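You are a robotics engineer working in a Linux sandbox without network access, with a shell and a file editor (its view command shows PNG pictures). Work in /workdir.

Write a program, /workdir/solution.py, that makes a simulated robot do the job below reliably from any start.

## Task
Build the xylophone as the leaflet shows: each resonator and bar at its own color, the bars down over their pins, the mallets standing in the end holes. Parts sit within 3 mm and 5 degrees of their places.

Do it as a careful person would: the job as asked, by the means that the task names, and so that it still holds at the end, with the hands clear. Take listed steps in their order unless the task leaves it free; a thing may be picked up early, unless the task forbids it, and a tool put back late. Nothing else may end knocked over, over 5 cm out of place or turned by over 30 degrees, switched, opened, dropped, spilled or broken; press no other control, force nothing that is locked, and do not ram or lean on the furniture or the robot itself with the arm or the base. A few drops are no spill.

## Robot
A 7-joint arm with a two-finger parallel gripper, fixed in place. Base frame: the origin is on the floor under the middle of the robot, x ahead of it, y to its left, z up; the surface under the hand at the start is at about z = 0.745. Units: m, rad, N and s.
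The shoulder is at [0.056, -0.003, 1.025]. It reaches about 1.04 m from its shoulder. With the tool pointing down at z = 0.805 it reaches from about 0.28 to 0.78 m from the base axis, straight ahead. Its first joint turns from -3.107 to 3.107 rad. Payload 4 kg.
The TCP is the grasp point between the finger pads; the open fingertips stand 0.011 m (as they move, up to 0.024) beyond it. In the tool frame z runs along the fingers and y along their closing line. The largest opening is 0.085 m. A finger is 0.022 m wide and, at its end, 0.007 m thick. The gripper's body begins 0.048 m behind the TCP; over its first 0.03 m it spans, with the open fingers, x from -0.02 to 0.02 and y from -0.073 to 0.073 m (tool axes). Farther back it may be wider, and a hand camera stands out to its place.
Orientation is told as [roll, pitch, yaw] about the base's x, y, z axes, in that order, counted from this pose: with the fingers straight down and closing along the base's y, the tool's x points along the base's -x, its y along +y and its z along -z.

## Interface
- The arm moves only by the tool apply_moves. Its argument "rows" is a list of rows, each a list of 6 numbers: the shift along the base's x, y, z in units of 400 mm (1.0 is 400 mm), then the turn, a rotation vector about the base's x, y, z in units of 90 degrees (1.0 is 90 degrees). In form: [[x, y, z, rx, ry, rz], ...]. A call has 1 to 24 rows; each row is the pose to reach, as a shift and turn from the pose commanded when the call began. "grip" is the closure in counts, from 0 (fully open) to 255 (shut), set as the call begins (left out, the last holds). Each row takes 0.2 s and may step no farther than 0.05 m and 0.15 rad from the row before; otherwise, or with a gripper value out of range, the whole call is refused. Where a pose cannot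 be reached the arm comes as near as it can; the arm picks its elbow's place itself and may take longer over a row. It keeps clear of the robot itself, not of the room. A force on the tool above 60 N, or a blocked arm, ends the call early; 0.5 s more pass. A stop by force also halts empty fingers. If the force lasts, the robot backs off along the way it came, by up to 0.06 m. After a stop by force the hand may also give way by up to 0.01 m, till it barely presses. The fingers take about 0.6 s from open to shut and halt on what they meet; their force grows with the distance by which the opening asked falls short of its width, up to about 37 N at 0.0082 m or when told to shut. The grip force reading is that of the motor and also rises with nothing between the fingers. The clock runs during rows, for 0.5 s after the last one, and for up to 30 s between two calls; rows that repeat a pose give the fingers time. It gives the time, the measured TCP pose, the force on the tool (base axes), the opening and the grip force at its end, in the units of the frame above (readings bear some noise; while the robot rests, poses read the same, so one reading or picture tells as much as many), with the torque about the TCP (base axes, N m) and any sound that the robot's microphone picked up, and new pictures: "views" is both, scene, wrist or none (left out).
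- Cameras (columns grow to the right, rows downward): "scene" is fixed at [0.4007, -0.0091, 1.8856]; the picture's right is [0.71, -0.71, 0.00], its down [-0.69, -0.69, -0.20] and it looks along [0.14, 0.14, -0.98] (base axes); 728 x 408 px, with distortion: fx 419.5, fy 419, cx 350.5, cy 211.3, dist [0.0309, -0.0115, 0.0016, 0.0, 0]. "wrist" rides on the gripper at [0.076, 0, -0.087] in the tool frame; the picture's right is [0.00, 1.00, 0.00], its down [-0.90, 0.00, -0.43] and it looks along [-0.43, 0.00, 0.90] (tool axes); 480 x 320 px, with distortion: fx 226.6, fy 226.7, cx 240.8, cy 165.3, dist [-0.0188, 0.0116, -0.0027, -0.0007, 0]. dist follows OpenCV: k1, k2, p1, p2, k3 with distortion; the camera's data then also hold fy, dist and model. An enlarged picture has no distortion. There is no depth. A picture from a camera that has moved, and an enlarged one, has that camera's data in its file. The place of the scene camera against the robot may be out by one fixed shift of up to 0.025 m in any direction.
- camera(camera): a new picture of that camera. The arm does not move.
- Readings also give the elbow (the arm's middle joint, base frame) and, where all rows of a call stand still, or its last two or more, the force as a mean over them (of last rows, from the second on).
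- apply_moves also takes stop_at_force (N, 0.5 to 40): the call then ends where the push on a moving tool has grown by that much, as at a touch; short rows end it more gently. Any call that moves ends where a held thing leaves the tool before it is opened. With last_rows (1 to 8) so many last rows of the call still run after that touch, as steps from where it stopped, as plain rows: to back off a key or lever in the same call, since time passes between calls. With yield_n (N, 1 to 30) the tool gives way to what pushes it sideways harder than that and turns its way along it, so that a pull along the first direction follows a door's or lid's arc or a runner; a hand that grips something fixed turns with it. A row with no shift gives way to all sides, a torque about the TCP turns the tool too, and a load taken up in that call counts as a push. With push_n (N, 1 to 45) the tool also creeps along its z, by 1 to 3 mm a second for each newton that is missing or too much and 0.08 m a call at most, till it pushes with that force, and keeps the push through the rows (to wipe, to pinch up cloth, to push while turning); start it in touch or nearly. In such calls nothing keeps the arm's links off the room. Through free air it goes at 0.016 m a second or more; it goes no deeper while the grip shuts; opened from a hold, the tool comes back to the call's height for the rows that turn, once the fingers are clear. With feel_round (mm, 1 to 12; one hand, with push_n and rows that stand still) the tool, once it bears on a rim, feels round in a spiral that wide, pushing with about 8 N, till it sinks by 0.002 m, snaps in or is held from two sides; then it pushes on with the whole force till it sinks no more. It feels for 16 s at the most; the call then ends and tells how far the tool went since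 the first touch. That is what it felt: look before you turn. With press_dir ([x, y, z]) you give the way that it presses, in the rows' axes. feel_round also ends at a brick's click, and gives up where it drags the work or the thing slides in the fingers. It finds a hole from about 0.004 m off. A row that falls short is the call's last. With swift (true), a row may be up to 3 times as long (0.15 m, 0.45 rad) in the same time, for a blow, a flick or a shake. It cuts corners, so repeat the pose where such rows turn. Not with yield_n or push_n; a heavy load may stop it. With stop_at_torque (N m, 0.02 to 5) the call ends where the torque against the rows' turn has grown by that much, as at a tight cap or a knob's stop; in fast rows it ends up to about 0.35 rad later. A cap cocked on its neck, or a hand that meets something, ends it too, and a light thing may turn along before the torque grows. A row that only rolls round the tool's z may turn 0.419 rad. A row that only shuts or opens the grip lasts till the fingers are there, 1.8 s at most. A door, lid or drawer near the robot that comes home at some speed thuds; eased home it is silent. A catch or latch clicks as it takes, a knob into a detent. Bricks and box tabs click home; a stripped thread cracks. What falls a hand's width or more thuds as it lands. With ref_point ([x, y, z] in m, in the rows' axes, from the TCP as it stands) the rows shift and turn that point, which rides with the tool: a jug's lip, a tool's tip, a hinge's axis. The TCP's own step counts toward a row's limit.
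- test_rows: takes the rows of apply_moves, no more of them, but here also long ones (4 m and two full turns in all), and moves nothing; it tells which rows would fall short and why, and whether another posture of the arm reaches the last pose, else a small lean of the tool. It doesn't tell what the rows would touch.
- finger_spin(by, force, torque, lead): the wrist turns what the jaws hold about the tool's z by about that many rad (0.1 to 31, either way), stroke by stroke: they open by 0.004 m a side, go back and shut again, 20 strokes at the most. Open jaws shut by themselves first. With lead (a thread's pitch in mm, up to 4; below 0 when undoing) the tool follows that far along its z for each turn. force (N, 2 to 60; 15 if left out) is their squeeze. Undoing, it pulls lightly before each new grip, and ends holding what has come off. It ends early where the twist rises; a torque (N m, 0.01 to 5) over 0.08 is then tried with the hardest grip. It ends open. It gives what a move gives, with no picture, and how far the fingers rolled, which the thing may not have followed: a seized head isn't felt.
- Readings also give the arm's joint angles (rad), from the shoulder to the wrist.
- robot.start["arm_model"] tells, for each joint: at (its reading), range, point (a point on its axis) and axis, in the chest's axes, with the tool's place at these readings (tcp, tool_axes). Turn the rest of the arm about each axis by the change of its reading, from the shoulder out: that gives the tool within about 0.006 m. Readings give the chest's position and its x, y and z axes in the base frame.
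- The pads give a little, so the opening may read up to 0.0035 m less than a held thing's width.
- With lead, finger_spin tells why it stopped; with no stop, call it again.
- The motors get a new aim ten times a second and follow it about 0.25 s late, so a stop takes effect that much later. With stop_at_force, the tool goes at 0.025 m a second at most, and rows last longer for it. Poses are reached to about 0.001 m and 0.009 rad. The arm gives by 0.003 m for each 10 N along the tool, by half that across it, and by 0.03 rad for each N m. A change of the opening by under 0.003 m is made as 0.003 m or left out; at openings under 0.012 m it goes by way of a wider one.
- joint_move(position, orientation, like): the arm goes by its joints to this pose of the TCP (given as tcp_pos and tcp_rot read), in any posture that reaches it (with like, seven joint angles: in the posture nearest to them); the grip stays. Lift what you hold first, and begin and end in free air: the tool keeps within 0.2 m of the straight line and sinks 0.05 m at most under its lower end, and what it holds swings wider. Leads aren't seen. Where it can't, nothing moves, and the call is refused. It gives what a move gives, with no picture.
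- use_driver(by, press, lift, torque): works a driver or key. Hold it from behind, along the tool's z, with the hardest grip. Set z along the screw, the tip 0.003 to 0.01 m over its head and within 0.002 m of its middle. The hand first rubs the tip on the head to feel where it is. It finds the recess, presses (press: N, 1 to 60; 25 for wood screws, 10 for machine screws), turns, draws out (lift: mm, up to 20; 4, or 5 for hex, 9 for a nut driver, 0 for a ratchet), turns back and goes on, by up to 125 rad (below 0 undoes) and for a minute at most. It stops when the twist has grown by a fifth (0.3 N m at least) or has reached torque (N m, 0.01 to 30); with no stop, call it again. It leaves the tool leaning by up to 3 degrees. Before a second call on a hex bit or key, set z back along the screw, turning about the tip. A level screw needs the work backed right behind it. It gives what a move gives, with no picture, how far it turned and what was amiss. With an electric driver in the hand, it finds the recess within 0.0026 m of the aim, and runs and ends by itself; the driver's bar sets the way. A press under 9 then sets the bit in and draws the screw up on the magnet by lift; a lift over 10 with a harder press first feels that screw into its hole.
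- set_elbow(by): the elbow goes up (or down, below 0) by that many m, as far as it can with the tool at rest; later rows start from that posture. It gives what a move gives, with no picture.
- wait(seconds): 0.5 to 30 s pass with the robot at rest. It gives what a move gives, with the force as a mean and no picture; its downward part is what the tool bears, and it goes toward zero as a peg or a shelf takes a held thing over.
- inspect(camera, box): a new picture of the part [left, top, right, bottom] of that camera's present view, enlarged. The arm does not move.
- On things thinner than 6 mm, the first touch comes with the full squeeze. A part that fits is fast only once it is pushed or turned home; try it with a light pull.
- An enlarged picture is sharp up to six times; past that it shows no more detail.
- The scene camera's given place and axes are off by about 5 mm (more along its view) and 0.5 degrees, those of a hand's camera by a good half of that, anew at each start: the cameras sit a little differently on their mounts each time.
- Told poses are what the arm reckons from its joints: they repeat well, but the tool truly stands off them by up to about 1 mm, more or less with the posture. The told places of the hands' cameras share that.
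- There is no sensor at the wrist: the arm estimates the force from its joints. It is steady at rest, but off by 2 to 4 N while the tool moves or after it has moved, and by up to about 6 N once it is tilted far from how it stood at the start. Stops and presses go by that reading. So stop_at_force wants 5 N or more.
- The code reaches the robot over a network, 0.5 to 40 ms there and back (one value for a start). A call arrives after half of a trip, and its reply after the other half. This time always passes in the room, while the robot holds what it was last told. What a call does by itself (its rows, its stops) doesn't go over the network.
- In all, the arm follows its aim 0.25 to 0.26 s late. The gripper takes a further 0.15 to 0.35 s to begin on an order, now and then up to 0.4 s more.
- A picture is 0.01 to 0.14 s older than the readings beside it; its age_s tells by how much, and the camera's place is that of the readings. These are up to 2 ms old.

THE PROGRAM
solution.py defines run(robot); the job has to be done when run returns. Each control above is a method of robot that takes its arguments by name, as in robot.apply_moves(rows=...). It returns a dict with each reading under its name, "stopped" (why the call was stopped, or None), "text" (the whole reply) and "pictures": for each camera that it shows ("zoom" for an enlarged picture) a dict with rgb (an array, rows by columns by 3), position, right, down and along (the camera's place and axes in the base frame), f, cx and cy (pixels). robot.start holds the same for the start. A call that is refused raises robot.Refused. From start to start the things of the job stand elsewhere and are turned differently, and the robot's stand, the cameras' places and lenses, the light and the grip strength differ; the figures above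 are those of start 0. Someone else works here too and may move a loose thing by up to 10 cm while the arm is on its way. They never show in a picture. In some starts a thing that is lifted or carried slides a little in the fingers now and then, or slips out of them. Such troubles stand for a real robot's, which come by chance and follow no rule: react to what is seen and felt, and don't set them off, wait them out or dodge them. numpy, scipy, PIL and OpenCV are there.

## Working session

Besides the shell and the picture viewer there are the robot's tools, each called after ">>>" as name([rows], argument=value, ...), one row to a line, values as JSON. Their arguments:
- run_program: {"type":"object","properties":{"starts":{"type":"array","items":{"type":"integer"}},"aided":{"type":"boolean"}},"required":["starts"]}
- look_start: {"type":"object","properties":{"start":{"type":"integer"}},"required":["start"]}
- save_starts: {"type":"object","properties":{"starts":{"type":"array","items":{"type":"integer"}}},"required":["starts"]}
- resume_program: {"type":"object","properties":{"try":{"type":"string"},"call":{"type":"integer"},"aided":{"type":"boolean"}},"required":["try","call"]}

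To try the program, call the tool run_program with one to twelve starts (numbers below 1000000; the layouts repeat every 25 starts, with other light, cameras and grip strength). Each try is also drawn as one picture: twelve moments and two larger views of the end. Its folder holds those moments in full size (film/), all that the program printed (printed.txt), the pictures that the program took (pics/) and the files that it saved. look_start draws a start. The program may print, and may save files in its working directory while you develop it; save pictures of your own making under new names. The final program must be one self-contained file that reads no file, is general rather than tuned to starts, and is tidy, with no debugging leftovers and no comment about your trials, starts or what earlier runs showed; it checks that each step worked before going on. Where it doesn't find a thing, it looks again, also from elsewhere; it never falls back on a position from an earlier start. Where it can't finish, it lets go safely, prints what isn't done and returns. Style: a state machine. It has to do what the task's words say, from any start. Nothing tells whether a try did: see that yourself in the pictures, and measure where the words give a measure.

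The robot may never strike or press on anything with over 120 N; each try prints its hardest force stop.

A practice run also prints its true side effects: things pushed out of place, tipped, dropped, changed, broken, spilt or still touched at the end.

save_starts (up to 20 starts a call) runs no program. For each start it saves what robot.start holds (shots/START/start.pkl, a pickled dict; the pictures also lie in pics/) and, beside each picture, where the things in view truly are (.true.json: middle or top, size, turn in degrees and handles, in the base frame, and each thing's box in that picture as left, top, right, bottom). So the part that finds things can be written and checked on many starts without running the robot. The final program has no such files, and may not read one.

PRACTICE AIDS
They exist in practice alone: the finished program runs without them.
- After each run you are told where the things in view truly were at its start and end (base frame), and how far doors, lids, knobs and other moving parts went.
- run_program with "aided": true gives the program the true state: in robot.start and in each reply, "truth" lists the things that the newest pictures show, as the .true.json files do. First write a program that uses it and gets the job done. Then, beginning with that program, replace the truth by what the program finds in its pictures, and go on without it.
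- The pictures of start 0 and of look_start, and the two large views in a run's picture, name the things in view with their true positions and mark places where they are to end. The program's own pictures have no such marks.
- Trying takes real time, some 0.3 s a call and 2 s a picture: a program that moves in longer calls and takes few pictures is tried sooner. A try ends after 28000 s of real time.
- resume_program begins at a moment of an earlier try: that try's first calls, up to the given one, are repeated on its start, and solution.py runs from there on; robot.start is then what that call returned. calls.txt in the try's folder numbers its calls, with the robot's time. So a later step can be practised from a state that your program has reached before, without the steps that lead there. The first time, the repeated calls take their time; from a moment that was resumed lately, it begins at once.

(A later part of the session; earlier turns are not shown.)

>>> run_program(starts=[1,2,3,6,7,12,13,16,17,18,20,21], aided=true)

```text
start 1: the program ran to its end; ended at 64 s after 35 calls; force stops 0; side effects: none; picture: runs/010_start1/film.png
truly, at the start (base frame, m): xylophone frame middle [0.604, 0.008, 0.793], turned -87.0 degrees; red resonator middle [0.486, -0.313, 0.795], turned -90.0 degrees; red xylophone bar middle [0.475, 0.353, 0.761], turned -3.0 degrees; orange resonator middle [0.424, -0.202, 0.781], turned -92.0 degrees; orange xylophone bar middle [0.6, 0.339, 0.761], turned -3.0 degrees; yellow resonator middle [0.544, -0.313, 0.787], turned -90.0 degrees; yellow xylophone bar middle [0.349, 0.35, 0.761], turned -3.0 degrees; green resonator middle [0.37, -0.257, 0.785], turned -90.0 degrees; green xylophone bar middle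 [0.559, 0.349, 0.761], turned -3.0 degrees; teal resonator middle [0.428, -0.313, 0.781], turned -90.0 degrees; teal xylophone bar middle [0.432, 0.346, 0.761], turned -3.0 degrees; blue resonator middle [0.544, -0.257, 0.778], turned -90.0 degrees; blue xylophone bar middle [0.643, 0.345, 0.761], turned -3.0 degrees; purple resonator middle [0.37, -0.313, 0.776], turned -90.0 degrees; purple xylophone bar middle [0.516, 0.343, 0.761], turned -3.0 degrees; pink resonator middle [0.477, -0.202, 0.764], turned -173.0 degrees
truly, at the end (base frame, m): xylophone frame middle [0.604, 0.008, 0.793], turned -87.0 degrees; red resonator middle [0.486, -0.313, 0.795], turned -90.0 degrees; red xylophone bar middle [0.475, 0.353, 0.761], turned -3.0 degrees; orange resonator middle [0.424, -0.202, 0.781], turned -92.0 degrees; orange xylophone bar middle [0.6, 0.339, 0.761], turned -3.0 degrees; yellow resonator middle [0.544, -0.313, 0.787], turned -90.0 degrees; yellow xylophone bar middle [0.349, 0.35, 0.761], turned -3.0 degrees; green resonator middle [0.37, -0.257, 0.785], turned -90.0 degrees; green xylophone bar middle [0.559, 0.349, 0.761], turned -3.0 degrees; teal resonator middle [0.428, -0.313, 0.781], turned -90.0 degrees; teal xylophone bar middle [0.432, 0.346, 0.761], turned -3.0 degrees; blue resonator middle [0.544, -0.257, 0.778], turned -90.0 degrees; blue xylophone bar middle [0.643, 0.345, 0.761], turned -3.0 degrees; purple resonator middle [0.37, -0.313, 0.776], turned -90.0 degrees; purple xylophone bar middle [0.516, 0.343, 0.761], turned -3.0 degrees; pink resonator middle [0.477, -0.202, 0.764], turned -173.0 degrees

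start 2: the program ran to its end; ended at 59 s after 33 calls; force stops 0; side effects: none; picture: runs/010_start2/film.png
truly, at the start (base frame, m): xylophone frame middle [0.601, 0.0, 0.793], turned -86.0 degrees; red resonator middle [0.536, -0.313, 0.795], turned -90.0 degrees; red xylophone bar middle [0.538, 0.347, 0.761], turned -3.0 degrees; orange resonator middle [0.478, -0.257, 0.791], turned -90.0 degrees; orange xylophone bar middle [0.664, 0.332, 0.761], turned -3.0 degrees; yellow resonator middle [0.594, -0.313, 0.787], turned -90.0 degrees; yellow xylophone bar middle [0.412, 0.346, 0.761], turned -3.0 degrees; green resonator middle [0.42, -0.257, 0.785], turned -90.0 degrees; green xylophone bar middle [0.622, 0.343, 0.761], turned -3.0 degrees; teal resonator middle [0.478, -0.313, 0.781], turned -90.0 degrees; teal xylophone bar middle [0.496, 0.341, 0.761], turned -3.0 degrees; blue resonator middle [0.594, -0.257, 0.778], turned -90.0 degrees; blue xylophone bar middle [0.737, 0.248, 0.757], turned 171.0 degrees; purple resonator middle [0.42, -0.313, 0.776], turned -90.0 degrees; purple xylophone bar middle [0.58, 0.337, 0.761], turned -3.0 degrees; pink resonator middle [0.536, -0.257, 0.774], turned -90.0 degrees
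truly, at the end (base frame, m): xylophone frame middle [0.601, 0.0, 0.793], turned -86.0 degrees; red resonator middle [0.536, -0.313, 0.795], turned -90.0 degrees; red xylophone bar middle [0.538, 0.347, 0.761], turned -3.0 degrees; orange resonator middle [0.478, -0.257, 0.791], turned -90.0 degrees; orange xylophone bar middle [0.664, 0.332, 0.761], turned -3.0 degrees; yellow resonator middle [0.594, -0.313, 0.787], turned -90.0 degrees; yellow xylophone bar middle [0.412, 0.346, 0.761], turned -3.0 degrees; green resonator middle [0.42, -0.257, 0.785], turned -90.0 degrees; green xylophone bar middle [0.622, 0.343, 0.761], turned -3.0 degrees; teal resonator middle [0.478, -0.313, 0.781], turned -90.0 degrees; teal xylophone bar middle [0.496, 0.341, 0.761], turned -3.0 degrees; blue resonator middle [0.594, -0.257, 0.778], turned -90.0 degrees; blue xylophone bar middle [0.737, 0.248, 0.757], turned 171.0 degrees; purple resonator middle [0.42, -0.313, 0.776], turned -90.0 degrees; purple xylophone bar middle [0.58, 0.337, 0.761], turned -3.0 degrees; pink resonator middle [0.536, -0.257, 0.774], turned -90.0 degrees

start 3: the program ran to its end; ended at 60 s after 33 calls; force stops 0; side effects: none; picture: runs/010_start3/film.png
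truly, at the start (base frame, m): xylophone frame middle [0.575, 0.0, 0.793], turned -90.0 degrees; red resonator middle [0.486, -0.313, 0.795], turned -90.0 degrees; red xylophone bar middle [0.489, 0.331, 0.761], turned 1.0 degrees; orange resonator middle [0.465, -0.199, 0.781], turned -37.0 degrees; orange xylophone bar middle [0.615, 0.326, 0.761], turned 1.0 degrees; yellow resonator middle [0.586, -0.317, 0.787], turned -95.0 degrees; yellow xylophone bar middle [0.339, 0.247, 0.76], turned -14.0 degrees; green resonator middle [0.37, -0.257, 0.785], turned -90.0 degrees; green xylophone bar middle [0.573, 0.333, 0.761], turned 1.0 degrees; teal resonator middle [0.428, -0.313, 0.781], turned -90.0 degrees; teal xylophone bar middle [0.447, 0.323, 0.761], turned 1.0 degrees; blue resonator middle [0.544, -0.257, 0.778], turned -90.0 degrees; blue xylophone bar middle [0.677, 0.267, 0.761], turned 3.0 degrees; purple resonator middle [0.37, -0.313, 0.776], turned -90.0 degrees; purple xylophone bar middle [0.531, 0.324, 0.761], turned 1.0 degrees; pink resonator middle [0.486, -0.257, 0.774], turned -90.0 degrees
truly, at the end (base frame, m): xylophone frame middle [0.575, 0.0, 0.793], turned -90.0 degrees; red resonator middle [0.486, -0.313, 0.795], turned -90.0 degrees; red xylophone bar middle [0.489, 0.331, 0.761], turned 1.0 degrees; orange resonator middle [0.465, -0.199, 0.781], turned -37.0 degrees; orange xylophone bar middle [0.615, 0.326, 0.761], turned 1.0 degrees; yellow resonator middle [0.586, -0.317, 0.787], turned -95.0 degrees; yellow xylophone bar middle [0.339, 0.247, 0.76], turned -14.0 degrees; green resonator middle [0.37, -0.257, 0.785], turned -90.0 degrees; green xylophone bar middle [0.573, 0.333, 0.761], turned 1.0 degrees; teal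 resonator middle [0.428, -0.313, 0.781], turned -90.0 degrees; teal xylophone bar middle [0.447, 0.323, 0.761], turned 1.0 degrees; blue resonator middle [0.544, -0.257, 0.778], turned -90.0 degrees; blue xylophone bar middle [0.677, 0.267, 0.761], turned 3.0 degrees; purple resonator middle [0.37, -0.313, 0.776], turned -90.0 degrees; purple xylophone bar middle [0.531, 0.324, 0.761], turned 1.0 degrees; pink resonator middle [0.486, -0.257, 0.774], turned -90.0 degrees

start 6: the program ran to its end; ended at 58 s after 33 calls; force stops 0; side effects: none; picture: runs/010_start6/film.png
truly, at the start (base frame, m): xylophone frame middle [0.606, 0.041, 0.793], turned -93.0 degrees; red resonator middle [0.488, -0.283, 0.795], turned -91.0 degrees; red xylophone bar middle [0.49, 0.382, 0.761], turned -4.0 degrees; orange resonator middle [0.458, -0.15, 0.781], turned -67.0 degrees; orange xylophone bar middle [0.615, 0.365, 0.761], turned -4.0 degrees; yellow resonator middle [0.546, -0.284, 0.787], turned -91.0 degrees; yellow xylophone bar middle [0.364, 0.384, 0.761], turned -4.0 degrees; green resonator middle [0.369, -0.151, 0.759], turned -165.0 degrees; green xylophone bar middle [0.574, 0.376, 0.761], turned -4.0 degrees; teal resonator middle [0.43, -0.282, 0.781], turned -91.0 degrees; teal xylophone bar middle [0.448, 0.377, 0.761], turned -4.0 degrees; blue resonator middle [0.547, -0.228, 0.778], turned -91.0 degrees; blue xylophone bar middle [0.658, 0.37, 0.761], turned -4.0 degrees; purple resonator middle [0.372, -0.281, 0.776], turned -91.0 degrees; purple xylophone bar middle [0.531, 0.371, 0.761], turned -4.0 degrees; pink resonator middle [0.489, -0.227, 0.774], turned -91.0 degrees
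truly, at the end (base frame, m): xylophone frame middle [0.606, 0.041, 0.793], turned -93.0 degrees; red resonator middle [0.488, -0.283, 0.795], turned -91.0 degrees; red xylophone bar middle [0.49, 0.382, 0.761], turned -4.0 degrees; orange xylophone bar middle [0.615, 0.365, 0.761], turned -4.0 degrees; yellow resonator middle [0.546, -0.284, 0.787], turned -91.0 degrees; yellow xylophone bar middle [0.364, 0.384, 0.761], turned -4.0 degrees; green xylophone bar middle [0.574, 0.376, 0.761], turned -4.0 degrees; teal resonator middle [0.43, -0.282, 0.781], turned -91.0 degrees; teal xylophone bar middle [0.448, 0.377, 0.761], turned -4.0 degrees; blue resonator middle [0.547, -0.228, 0.778], turned -91.0 degrees; blue xylophone bar middle [0.658, 0.37, 0.761], turned -4.0 degrees; purple resonator middle [0.372, -0.281, 0.776], turned -91.0 degrees; purple xylophone bar middle [0.531, 0.371, 0.761], turned -4.0 degrees; pink resonator middle [0.489, -0.227, 0.774], turned -91.0 degrees; pink xylophone bar middle [0.406, 0.388, 0.761], turned -4.0 degrees; pin rail middle [0.506, -0.343, 0.773], turned -1.0 degrees

start 7: the program ran to its end; ended at 60 s after 33 calls; force stops 0; side effects: none; picture: runs/010_start7/film.png
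truly, at the start (base frame, m): xylophone frame middle [0.604, -0.002, 0.793], turned -82.0 degrees; red resonator middle [0.536, -0.313, 0.795], turned -90.0 degrees; red xylophone bar middle [0.527, 0.343, 0.761], turned -4.0 degrees; orange resonator middle [0.472, -0.206, 0.781], turned -16.0 degrees; orange xylophone bar middle [0.653, 0.327, 0.761], turned -4.0 degrees; yellow resonator middle [0.637, -0.311, 0.787], turned 2.0 degrees; yellow xylophone bar middle [0.401, 0.343, 0.761], turned -4.0 degrees; green resonator middle [0.42, -0.257, 0.785], turned -90.0 degrees; green xylophone bar middle [0.611, 0.338, 0.761], turned -4.0 degrees; teal resonator middle [0.478, -0.313, 0.781], turned -90.0 degrees; teal xylophone bar middle [0.485, 0.338, 0.761], turned -4.0 degrees; blue resonator middle [0.594, -0.257, 0.778], turned -90.0 degrees; blue xylophone bar middle [0.695, 0.333, 0.761], turned -4.0 degrees; purple resonator middle [0.42, -0.313, 0.776], turned -90.0 degrees; purple xylophone bar middle [0.569, 0.333, 0.761], turned -4.0 degrees; pink resonator middle [0.536, -0.257, 0.774], turned -90.0 degrees
truly, at the end (base frame, m): xylophone frame middle [0.604, -0.002, 0.793], turned -82.0 degrees; red resonator middle [0.536, -0.313, 0.795], turned -90.0 degrees; red xylophone bar middle [0.527, 0.343, 0.761], turned -4.0 degrees; orange resonator middle [0.472, -0.206, 0.781], turned -16.0 degrees; orange xylophone bar middle [0.653, 0.327, 0.761], turned -4.0 degrees; yellow resonator middle [0.637, -0.311, 0.787], turned 2.0 degrees; yellow xylophone bar middle [0.401, 0.343, 0.761], turned -4.0 degrees; green resonator middle [0.42, -0.257, 0.785], turned -90.0 degrees; green xylophone bar middle [0.611, 0.338, 0.761], turned -4.0 degrees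; teal resonator middle [0.478, -0.313, 0.781], turned -90.0 degrees; teal xylophone bar middle [0.485, 0.338, 0.761], turned -4.0 degrees; blue resonator middle [0.594, -0.257, 0.778], turned -90.0 degrees; blue xylophone bar middle [0.695, 0.333, 0.761], turned -4.0 degrees; purple resonator middle [0.42, -0.313, 0.776], turned -90.0 degrees; purple xylophone bar middle [0.569, 0.333, 0.761], turned -4.0 degrees; pink resonator middle [0.536, -0.257, 0.774], turned -90.0 degrees

start 12: the program ran to its end; ended at 57 s after 33 calls; force stops 0; side effects: none; picture: runs/010_start12/film.png
truly, at the start (base frame, m): xylophone frame middle [0.367, -0.435, 0.793], turned -135.0 degrees; red resonator middle [0.087, -0.607, 0.795], turned -134.0 degrees; red xylophone bar middle [0.555, -0.124, 0.761], turned -44.0 degrees; orange resonator middle [0.124, -0.46, 0.759], turned 140.0 degrees; orange xylophone bar middle [0.64, -0.217, 0.761], turned -44.0 degrees; yellow resonator middle [0.129, -0.647, 0.787], turned -134.0 degrees; yellow xylophone bar middle [0.459, -0.043, 0.761], turned -44.0 degrees; green resonator middle [0.044, -0.486, 0.785], turned -134.0 degrees; green xylophone bar middle [0.616, -0.183, 0.761], turned -44.0 degrees; teal resonator middle [0.046, -0.566, 0.781], turned -134.0 degrees; teal xylophone bar middle [0.519, -0.101, 0.761], turned -44.0 degrees; blue resonator middle [0.168, -0.607, 0.778], turned -134.0 degrees; blue xylophone bar middle [0.676, -0.241, 0.761], turned -44.0 degrees; purple resonator middle [0.005, -0.526, 0.776], turned -134.0 degrees; purple xylophone bar middle [0.58, -0.159, 0.761], turned -44.0 degrees; pink resonator middle [0.127, -0.567, 0.774], turned -134.0 degrees
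truly, at the end (base frame, m): xylophone frame middle [0.367, -0.435, 0.793], turned -135.0 degrees; red resonator middle [0.087, -0.607, 0.795], turned -134.0 degrees; red xylophone bar middle [0.555, -0.124, 0.761], turned -44.0 degrees; orange resonator middle [0.124, -0.46, 0.759], turned 140.0 degrees; orange xylophone bar middle [0.64, -0.217, 0.761], turned -44.0 degrees; yellow resonator middle [0.129, -0.647, 0.787], turned -134.0 degrees; yellow xylophone bar middle [0.459, -0.043, 0.761], turned -44.0 degrees; green resonator middle [0.044, -0.486, 0.785], turned -134.0 degrees; green xylophone bar middle [0.616, -0.183, 0.761], turned -44.0 degrees; teal resonator middle [0.046, -0.566, 0.781], turned -134.0 degrees; teal xylophone bar middle [0.519, -0.101, 0.761], turned -44.0 degrees; blue resonator middle [0.168, -0.607, 0.778], turned -134.0 degrees; blue xylophone bar middle [0.676, -0.241, 0.761], turned -44.0 degrees; purple resonator middle [0.005, -0.526, 0.776], turned -134.0 degrees; purple xylophone bar middle [0.58, -0.159, 0.761], turned -44.0 degrees; pink resonator middle [0.127, -0.567, 0.774], turned -134.0 degrees

start 13: the program ran to its end; ended at 59 s after 33 calls; force stops 0; side effects: none; picture: runs/010_start13/film.png
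truly, at the start (base frame, m): xylophone frame middle [0.55, -0.036, 0.793], turned -106.0 degrees; red resonator middle [0.486, -0.366, 0.795], turned -95.0 degrees; red xylophone bar middle [0.488, 0.31, 0.761], turned -2.0 degrees; orange resonator middle [0.433, -0.306, 0.791], turned -95.0 degrees; orange xylophone bar middle [0.614, 0.299, 0.761], turned -2.0 degrees; yellow resonator middle [0.543, -0.371, 0.787], turned -95.0 degrees; yellow xylophone bar middle [0.331, 0.326, 0.757], turned -3.0 degrees; green resonator middle [0.375, -0.301, 0.785], turned -95.0 degrees; green xylophone bar middle [0.572, 0.308, 0.761], turned -2.0 degrees; teal resonator middle [0.428, -0.361, 0.781], turned -95.0 degrees; teal xylophone bar middle [0.446, 0.303, 0.761], turned -2.0 degrees; blue resonator middle [0.548, -0.316, 0.778], turned -95.0 degrees; blue xylophone bar middle [0.656, 0.306, 0.761], turned -2.0 degrees; purple resonator middle [0.37, -0.356, 0.776], turned -95.0 degrees; purple xylophone bar middle [0.53, 0.301, 0.761], turned -2.0 degrees; pink resonator middle [0.491, -0.311, 0.774], turned -95.0 degrees
truly, at the end (base frame, m): xylophone frame middle [0.55, -0.036, 0.793], turned -106.0 degrees; red resonator middle [0.486, -0.366, 0.795], turned -95.0 degrees; red xylophone bar middle [0.488, 0.31, 0.761], turned -2.0 degrees; orange resonator middle [0.433, -0.306, 0.791], turned -95.0 degrees; orange xylophone bar middle [0.614, 0.299, 0.761], turned -2.0 degrees; yellow resonator middle [0.543, -0.371, 0.787], turned -95.0 degrees; green resonator middle [0.375, -0.301, 0.785], turned -95.0 degrees; green xylophone bar middle [0.572, 0.308, 0.761], turned -2.0 degrees; teal resonator middle [0.428, -0.361, 0.781], turned -95.0 degrees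; teal xylophone bar middle [0.446, 0.303, 0.761], turned -2.0 degrees; blue resonator middle [0.548, -0.316, 0.778], turned -95.0 degrees; blue xylophone bar middle [0.656, 0.306, 0.761], turned -2.0 degrees; purple resonator middle [0.37, -0.356, 0.776], turned -95.0 degrees; purple xylophone bar middle [0.53, 0.301, 0.761], turned -2.0 degrees; pink resonator middle [0.491, -0.311, 0.774], turned -95.0 degrees; pink xylophone bar middle [0.404, 0.312, 0.761], turned -2.0 degrees

start 16: the program ran to its end; ended at 59 s after 33 calls; force stops 0; side effects: none; picture: runs/010_start16/film.png
truly, at the start (base frame, m): xylophone frame middle [0.592, -0.009, 0.793], turned -87.0 degrees; red resonator middle [0.486, -0.313, 0.795], turned -90.0 degrees; red xylophone bar middle [0.478, 0.333, 0.761], turned 2.0 degrees; orange resonator middle [0.39, -0.206, 0.781], turned 66.0 degrees; orange xylophone bar middle [0.604, 0.331, 0.761], turned 2.0 degrees; yellow resonator middle [0.544, -0.313, 0.787], turned -90.0 degrees; yellow xylophone bar middle [0.352, 0.32, 0.761], turned 2.0 degrees; green resonator middle [0.37, -0.257, 0.785], turned -90.0 degrees; green xylophone bar middle [0.562, 0.337, 0.761], turned 2.0 degrees; teal resonator middle [0.428, -0.313, 0.781], turned -90.0 degrees; teal xylophone bar middle [0.436, 0.323, 0.761], turned 2.0 degrees; blue resonator middle [0.544, -0.257, 0.778], turned -90.0 degrees; blue xylophone bar middle [0.646, 0.34, 0.761], turned 2.0 degrees; purple resonator middle [0.37, -0.313, 0.776], turned -90.0 degrees; purple xylophone bar middle [0.52, 0.327, 0.761], turned 2.0 degrees; pink resonator middle [0.486, -0.257, 0.774], turned -90.0 degrees
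truly, at the end (base frame, m): xylophone frame middle [0.592, -0.009, 0.793], turned -87.0 degrees; red resonator middle [0.486, -0.313, 0.795], turned -90.0 degrees; red xylophone bar middle [0.478, 0.333, 0.761], turned 2.0 degrees; orange resonator middle [0.39, -0.206, 0.781], turned 66.0 degrees; orange xylophone bar middle [0.604, 0.331, 0.761], turned 2.0 degrees; yellow resonator middle [0.544, -0.313, 0.787], turned -90.0 degrees; yellow xylophone bar middle [0.352, 0.32, 0.761], turned 2.0 degrees; green resonator middle [0.37, -0.257, 0.785], turned -90.0 degrees; green xylophone bar middle [0.562, 0.337, 0.761], turned 2.0 degrees; teal resonator middle [0.428, -0.313, 0.781], turned -90.0 degrees; teal xylophone bar middle [0.436, 0.323, 0.761], turned 2.0 degrees; blue resonator middle [0.544, -0.257, 0.778], turned -90.0 degrees; blue xylophone bar middle [0.646, 0.34, 0.761], turned 2.0 degrees; purple resonator middle [0.37, -0.313, 0.776], turned -90.0 degrees; purple xylophone bar middle [0.52, 0.327, 0.761], turned 2.0 degrees; pink resonator middle [0.486, -0.257, 0.774], turned -90.0 degrees

start 17: the program ran to its end; ended at 59 s after 33 calls; force stops 0; side effects: none; picture: runs/010_start17/film.png
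truly, at the start (base frame, m): xylophone frame middle [0.566, -0.058, 0.793], turned -96.0 degrees; red resonator middle [0.486, -0.372, 0.795], turned -87.0 degrees; red xylophone bar middle [0.479, 0.292, 0.761], turned -2.0 degrees; orange resonator middle [0.432, -0.264, 0.781], turned 66.0 degrees; orange xylophone bar middle [0.605, 0.279, 0.761], turned -2.0 degrees; yellow resonator middle [0.585, -0.365, 0.787], turned 7.0 degrees; yellow xylophone bar middle [0.325, 0.234, 0.76], turned 6.0 degrees; green resonator middle [0.367, -0.322, 0.785], turned -87.0 degrees; green xylophone bar middle [0.563, 0.289, 0.761], turned -2.0 degrees; teal resonator middle [0.428, -0.375, 0.781], turned -87.0 degrees; teal xylophone bar middle [0.437, 0.286, 0.761], turned -2.0 degrees; blue resonator middle [0.541, -0.313, 0.778], turned -87.0 degrees; blue xylophone bar middle [0.647, 0.286, 0.761], turned -2.0 degrees; purple resonator middle [0.37, -0.378, 0.776], turned -87.0 degrees; purple xylophone bar middle [0.521, 0.283, 0.761], turned -2.0 degrees; pink resonator middle [0.483, -0.316, 0.774], turned -87.0 degrees
truly, at the end (base frame, m): xylophone frame middle [0.566, -0.058, 0.793], turned -96.0 degrees; red resonator middle [0.486, -0.372, 0.795], turned -87.0 degrees; red xylophone bar middle [0.479, 0.292, 0.761], turned -2.0 degrees; orange resonator middle [0.432, -0.264, 0.781], turned 66.0 degrees; orange xylophone bar middle [0.605, 0.279, 0.761], turned -2.0 degrees; yellow resonator middle [0.585, -0.365, 0.787], turned 7.0 degrees; yellow xylophone bar middle [0.325, 0.234, 0.76], turned 6.0 degrees; green resonator middle [0.367, -0.322, 0.785], turned -87.0 degrees; green xylophone bar middle [0.563, 0.289, 0.761], turned -2.0 degrees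; teal resonator middle [0.428, -0.375, 0.781], turned -87.0 degrees; teal xylophone bar middle [0.437, 0.286, 0.761], turned -2.0 degrees; blue resonator middle [0.541, -0.313, 0.778], turned -87.0 degrees; blue xylophone bar middle [0.647, 0.286, 0.761], turned -2.0 degrees; purple resonator middle [0.37, -0.378, 0.776], turned -87.0 degrees; purple xylophone bar middle [0.521, 0.283, 0.761], turned -2.0 degrees; pink resonator middle [0.483, -0.316, 0.774], turned -87.0 degrees

start 18: the program ran to its end; ended at 60 s after 33 calls; force stops 0; side effects: none; picture: runs/010_start18/film.png
truly, at the start (base frame, m): xylophone frame middle [0.556, -0.107, 0.793], turned -84.0 degrees; red resonator middle [0.486, -0.413, 0.795], turned -90.0 degrees; red xylophone bar middle [0.484, 0.239, 0.761], turned 0.0 degrees; orange resonator middle [0.428, -0.357, 0.791], turned -90.0 degrees; orange xylophone bar middle [0.61, 0.231, 0.761], turned 0.0 degrees; yellow resonator middle [0.544, -0.413, 0.787], turned -90.0 degrees; yellow xylophone bar middle [0.355, 0.149, 0.761], turned -1.0 degrees; green resonator middle [0.331, -0.284, 0.759], turned -9.0 degrees; green xylophone bar middle [0.568, 0.239, 0.761], turned 0.0 degrees; teal resonator middle [0.428, -0.413, 0.781], turned -90.0 degrees; teal xylophone bar middle [0.442, 0.231, 0.761], turned 0.0 degrees; blue resonator middle [0.544, -0.357, 0.778], turned -90.0 degrees; blue xylophone bar middle [0.652, 0.239, 0.761], turned 0.0 degrees; purple resonator middle [0.37, -0.413, 0.776], turned -90.0 degrees; purple xylophone bar middle [0.526, 0.231, 0.761], turned 0.0 degrees; pink resonator middle [0.486, -0.357, 0.774], turned -90.0 degrees
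truly, at the end (base frame, m): xylophone frame middle [0.556, -0.107, 0.793], turned -84.0 degrees; red resonator middle [0.486, -0.413, 0.795], turned -90.0 degrees; red xylophone bar middle [0.484, 0.239, 0.761], turned 0.0 degrees; orange resonator middle [0.428, -0.357, 0.791], turned -90.0 degrees; orange xylophone bar middle [0.61, 0.231, 0.761], turned 0.0 degrees; yellow resonator middle [0.544, -0.413, 0.787], turned -90.0 degrees; yellow xylophone bar middle [0.355, 0.149, 0.761], turned -1.0 degrees; green resonator middle [0.331, -0.284, 0.759], turned -9.0 degrees; green xylophone bar middle [0.568, 0.239, 0.761], turned 0.0 degrees; teal resonator middle [0.428, -0.413, 0.781], turned -90.0 degrees; teal xylophone bar middle [0.442, 0.231, 0.761], turned 0.0 degrees; blue resonator middle [0.544, -0.357, 0.778], turned -90.0 degrees; blue xylophone bar middle [0.652, 0.239, 0.761], turned 0.0 degrees; purple resonator middle [0.37, -0.413, 0.776], turned -90.0 degrees; purple xylophone bar middle [0.526, 0.231, 0.761], turned 0.0 degrees; pink resonator middle [0.486, -0.357, 0.774], turned -90.0 degrees

start 20: the program ran to its end; ended at 60 s after 33 calls; force stops 0; side effects: none; picture: runs/010_start20/film.png
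truly, at the start (base frame, m): xylophone frame middle [0.575, -0.05, 0.793], turned -90.0 degrees; red resonator middle [0.486, -0.363, 0.795], turned -90.0 degrees; red xylophone bar middle [0.489, 0.287, 0.761], turned 0.0 degrees; orange resonator middle [0.406, -0.254, 0.781], turned -122.0 degrees; orange xylophone bar middle [0.615, 0.279, 0.761], turned 0.0 degrees; yellow resonator middle [0.544, -0.363, 0.787], turned -90.0 degrees; yellow xylophone bar middle [0.354, 0.218, 0.761], turned -177.0 degrees; green resonator middle [0.37, -0.307, 0.785], turned -90.0 degrees; green xylophone bar middle [0.573, 0.287, 0.761], turned 0.0 degrees; teal resonator middle [0.428, -0.363, 0.781], turned -90.0 degrees; teal xylophone bar middle [0.447, 0.278, 0.761], turned 0.0 degrees; blue resonator middle [0.544, -0.307, 0.778], turned -90.0 degrees; blue xylophone bar middle [0.676, 0.204, 0.761], turned 3.0 degrees; purple resonator middle [0.37, -0.363, 0.776], turned -90.0 degrees; purple xylophone bar middle [0.531, 0.279, 0.761], turned 0.0 degrees; pink resonator middle [0.463, -0.198, 0.764], turned -119.0 degrees
truly, at the end (base frame, m): xylophone frame middle [0.575, -0.05, 0.793], turned -90.0 degrees; red resonator middle [0.486, -0.363, 0.795], turned -90.0 degrees; red xylophone bar middle [0.489, 0.287, 0.761], turned 0.0 degrees; orange resonator middle [0.406, -0.254, 0.781], turned -122.0 degrees; orange xylophone bar middle [0.615, 0.279, 0.761], turned 0.0 degrees; yellow resonator middle [0.544, -0.363, 0.787], turned -90.0 degrees; yellow xylophone bar middle [0.354, 0.218, 0.761], turned -177.0 degrees; green resonator middle [0.37, -0.307, 0.785], turned -90.0 degrees; green xylophone bar middle [0.573, 0.287, 0.761], turned 0.0 degrees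; teal resonator middle [0.428, -0.363, 0.781], turned -90.0 degrees; teal xylophone bar middle [0.447, 0.278, 0.761], turned 0.0 degrees; blue resonator middle [0.544, -0.307, 0.778], turned -90.0 degrees; blue xylophone bar middle [0.676, 0.204, 0.761], turned 3.0 degrees; purple resonator middle [0.37, -0.363, 0.776], turned -90.0 degrees; purple xylophone bar middle [0.531, 0.279, 0.761], turned 0.0 degrees; pink xylophone bar middle [0.405, 0.286, 0.761], turned 0.0 degrees

start 21: the program ran to its end; ended at 59 s after 33 calls; force stops 0; side effects: none; picture: runs/010_start21/film.png
truly, at the start (base frame, m): xylophone frame middle [0.553, -0.108, 0.793], turned -95.0 degrees; red resonator middle [0.486, -0.413, 0.795], turned -90.0 degrees; red xylophone bar middle [0.474, 0.258, 0.761], turned -3.0 degrees; orange resonator middle [0.427, -0.311, 0.781], turned -44.0 degrees; orange xylophone bar middle [0.6, 0.243, 0.761], turned -3.0 degrees; yellow resonator middle [0.544, -0.413, 0.787], turned -90.0 degrees; yellow xylophone bar middle [0.348, 0.256, 0.761], turned -3.0 degrees; green resonator middle [0.37, -0.357, 0.785], turned -90.0 degrees; green xylophone bar middle [0.558, 0.253, 0.761], turned -3.0 degrees; teal resonator middle [0.428, -0.413, 0.781], turned -90.0 degrees; teal xylophone bar middle [0.432, 0.252, 0.761], turned -3.0 degrees; blue resonator middle [0.544, -0.357, 0.778], turned -90.0 degrees; blue xylophone bar middle [0.671, 0.194, 0.759], turned 161.0 degrees; purple resonator middle [0.37, -0.413, 0.776], turned -90.0 degrees; purple xylophone bar middle [0.516, 0.247, 0.761], turned -3.0 degrees; pink resonator middle [0.486, -0.357, 0.774], turned -90.0 degrees
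truly, at the end (base frame, m): xylophone frame middle [0.553, -0.108, 0.793], turned -95.0 degrees; red resonator middle [0.486, -0.413, 0.795], turned -90.0 degrees; red xylophone bar middle [0.474, 0.258, 0.761], turned -3.0 degrees; orange resonator middle [0.427, -0.311, 0.781], turned -44.0 degrees; orange xylophone bar middle [0.6, 0.243, 0.761], turned -3.0 degrees; yellow resonator middle [0.544, -0.413, 0.787], turned -90.0 degrees; yellow xylophone bar middle [0.348, 0.256, 0.761], turned -3.0 degrees; green resonator middle [0.37, -0.357, 0.785], turned -90.0 degrees; green xylophone bar middle [0.558, 0.253, 0.761], turned -3.0 degrees; teal resonator middle [0.428, -0.413, 0.781], turned -90.0 degrees; teal xylophone bar middle [0.432, 0.252, 0.761], turned -3.0 degrees; blue resonator middle [0.544, -0.357, 0.778], turned -90.0 degrees; blue xylophone bar middle [0.671, 0.194, 0.759], turned 161.0 degrees; purple resonator middle [0.37, -0.413, 0.776], turned -90.0 degrees; purple xylophone bar middle [0.516, 0.247, 0.761], turned -3.0 degrees; pink resonator middle [0.486, -0.357, 0.774], turned -90.0 degrees
```

```bash
cd /workdir; for d in runs/010*; do echo $d; grep -E "scene|wrist|CAL" $d/log.txt; done
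```

```text
runs/010_start1
scene 0.36295652389526367 [0.27 0.33 0.83] 84.0
wrist 0.30513378977775574 0.24031400680541992 119
wrist 0.8056620359420776 1.0 224
CAL [-0.63 -5.72  6.82] [-0.21 -0.28  0.32] F [614.5    8.63 829.16] -86.75753886213221 [0.604, 0.008, 0.793] -87.0
runs/010_start12
scene 0.5654397010803223 [ 0.36 -0.41  0.83] -135.0
wrist 0.7952428460121155 0.9910714030265808 224
CAL [-1.27  0.66 -2.89] [ 0.13  0.09 -0.06] F [ 367.87 -435.17  829.77] -134.86571811202046 [0.367, -0.435, 0.793] -135.0
runs/010_start13
scene 0.8287481665611267 [ 0.55 -0.05  0.83] -105.0
wrist 0.7966883778572083 0.9910714030265808 224
CAL [-0.98  1.6  -4.93] [-0.12  0.33  0.21] F [548.78 -36.27 830.23] -105.61591724033764 [0.55, -0.036, 0.793] -106.0
runs/010_start16
scene 0.8909189701080322 [0.58 0.   0.83] -87.0
wrist 0.7969161868095398 1.0 224
CAL [-1.7   0.35  5.25] [-0.02  0.06  0.35] F [594.63  -8.66 829.91] -87.01880699795097 [0.592, -0.009, 0.793] -87.0
runs/010_start17
scene 0.8106814026832581 [ 0.55 -0.07  0.83] -96.0
wrist 0.7781966328620911 0.9955357313156128 224
CAL [ 1.   -0.04 -2.17] [0.11 0.08 0.29] F [565.02 -57.64 829.96] -95.56089540773996 [0.566, -0.058, 0.793] -96.0
runs/010_start18
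scene 0.6503219604492188 [ 0.57 -0.13  0.83] -84.00000000000003
wrist 0.8062472939491272 1.0 224
CAL [-2.14 -0.16  4.86] [-0.06 -0.18  0.27] F [ 557.07 -108.78  830.76] -84.41571004034599 [0.556, -0.107, 0.793] -84.0
runs/010_start2
scene 0.8346961736679077 [0.59 0.01 0.83] -87.0
wrist 0.7830373048782349 0.9988659620285034 224
CAL [-0.13 -0.62 -3.64] [ 0.06 -0.27  0.  ] F [601.22  -0.24 830.36] -86.00066123274271 [0.601, 0.0, 0.793] -86.0
runs/010_start20
scene 0.8346788287162781 [ 0.58 -0.06  0.83] -90.00000000000001
wrist 0.804753303527832 1.0 224
CAL [ 2.48 -1.9  -0.19] [-0.25  0.2   0.23] F [574.9  -50.61 830.54] -90.00169764716378 [0.575, -0.05, 0.793] -90.0
runs/010_start21
scene 0.7638422250747681 [ 0.54 -0.12  0.83] -93.00000000000003
wrist 0.7511062622070312 0.9910714030265808 224
CAL [ 0.02 -0.16 -4.24] [ 0.12 -0.03  0.16] F [ 549.37 -108.93  830.41] -95.36705980219472 [0.553, -0.108, 0.793] -95.0
runs/010_start3
scene 0.8366290330886841 [0.58 0.03 0.83] -90.00000000000001
wrist 0.797031819820404 0.9955357313156128 224
CAL [-3.26  0.32 -6.86] [0.14 0.11 0.06] F [575.35  -0.44 830.57] -90.0625300691202 [0.575, 0.0, 0.793] -90.0
runs/010_start6
scene 0.8543438911437988 [0.62 0.04 0.83] -93.00000000000003
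wrist 0.7606993913650513 0.9955357313156128 224
CAL [-1.13 -3.04  3.15] [-0.18 -0.24  0.04] F [606.57  39.54 826.33] -93.02671564110572 [0.606, 0.041, 0.793] -93.0
runs/010_start7
scene 0.786163866519928 [0.6  0.01 0.83] -81.00000000000001
wrist 0.7990207672119141 1.0 224
CAL [-0.    2.14  1.39] [-0.13  0.13 -0.21] F [605.23  -2.19 830.3 ] -81.80982016854966 [0.604, -0.002, 0.793] -82.0
```

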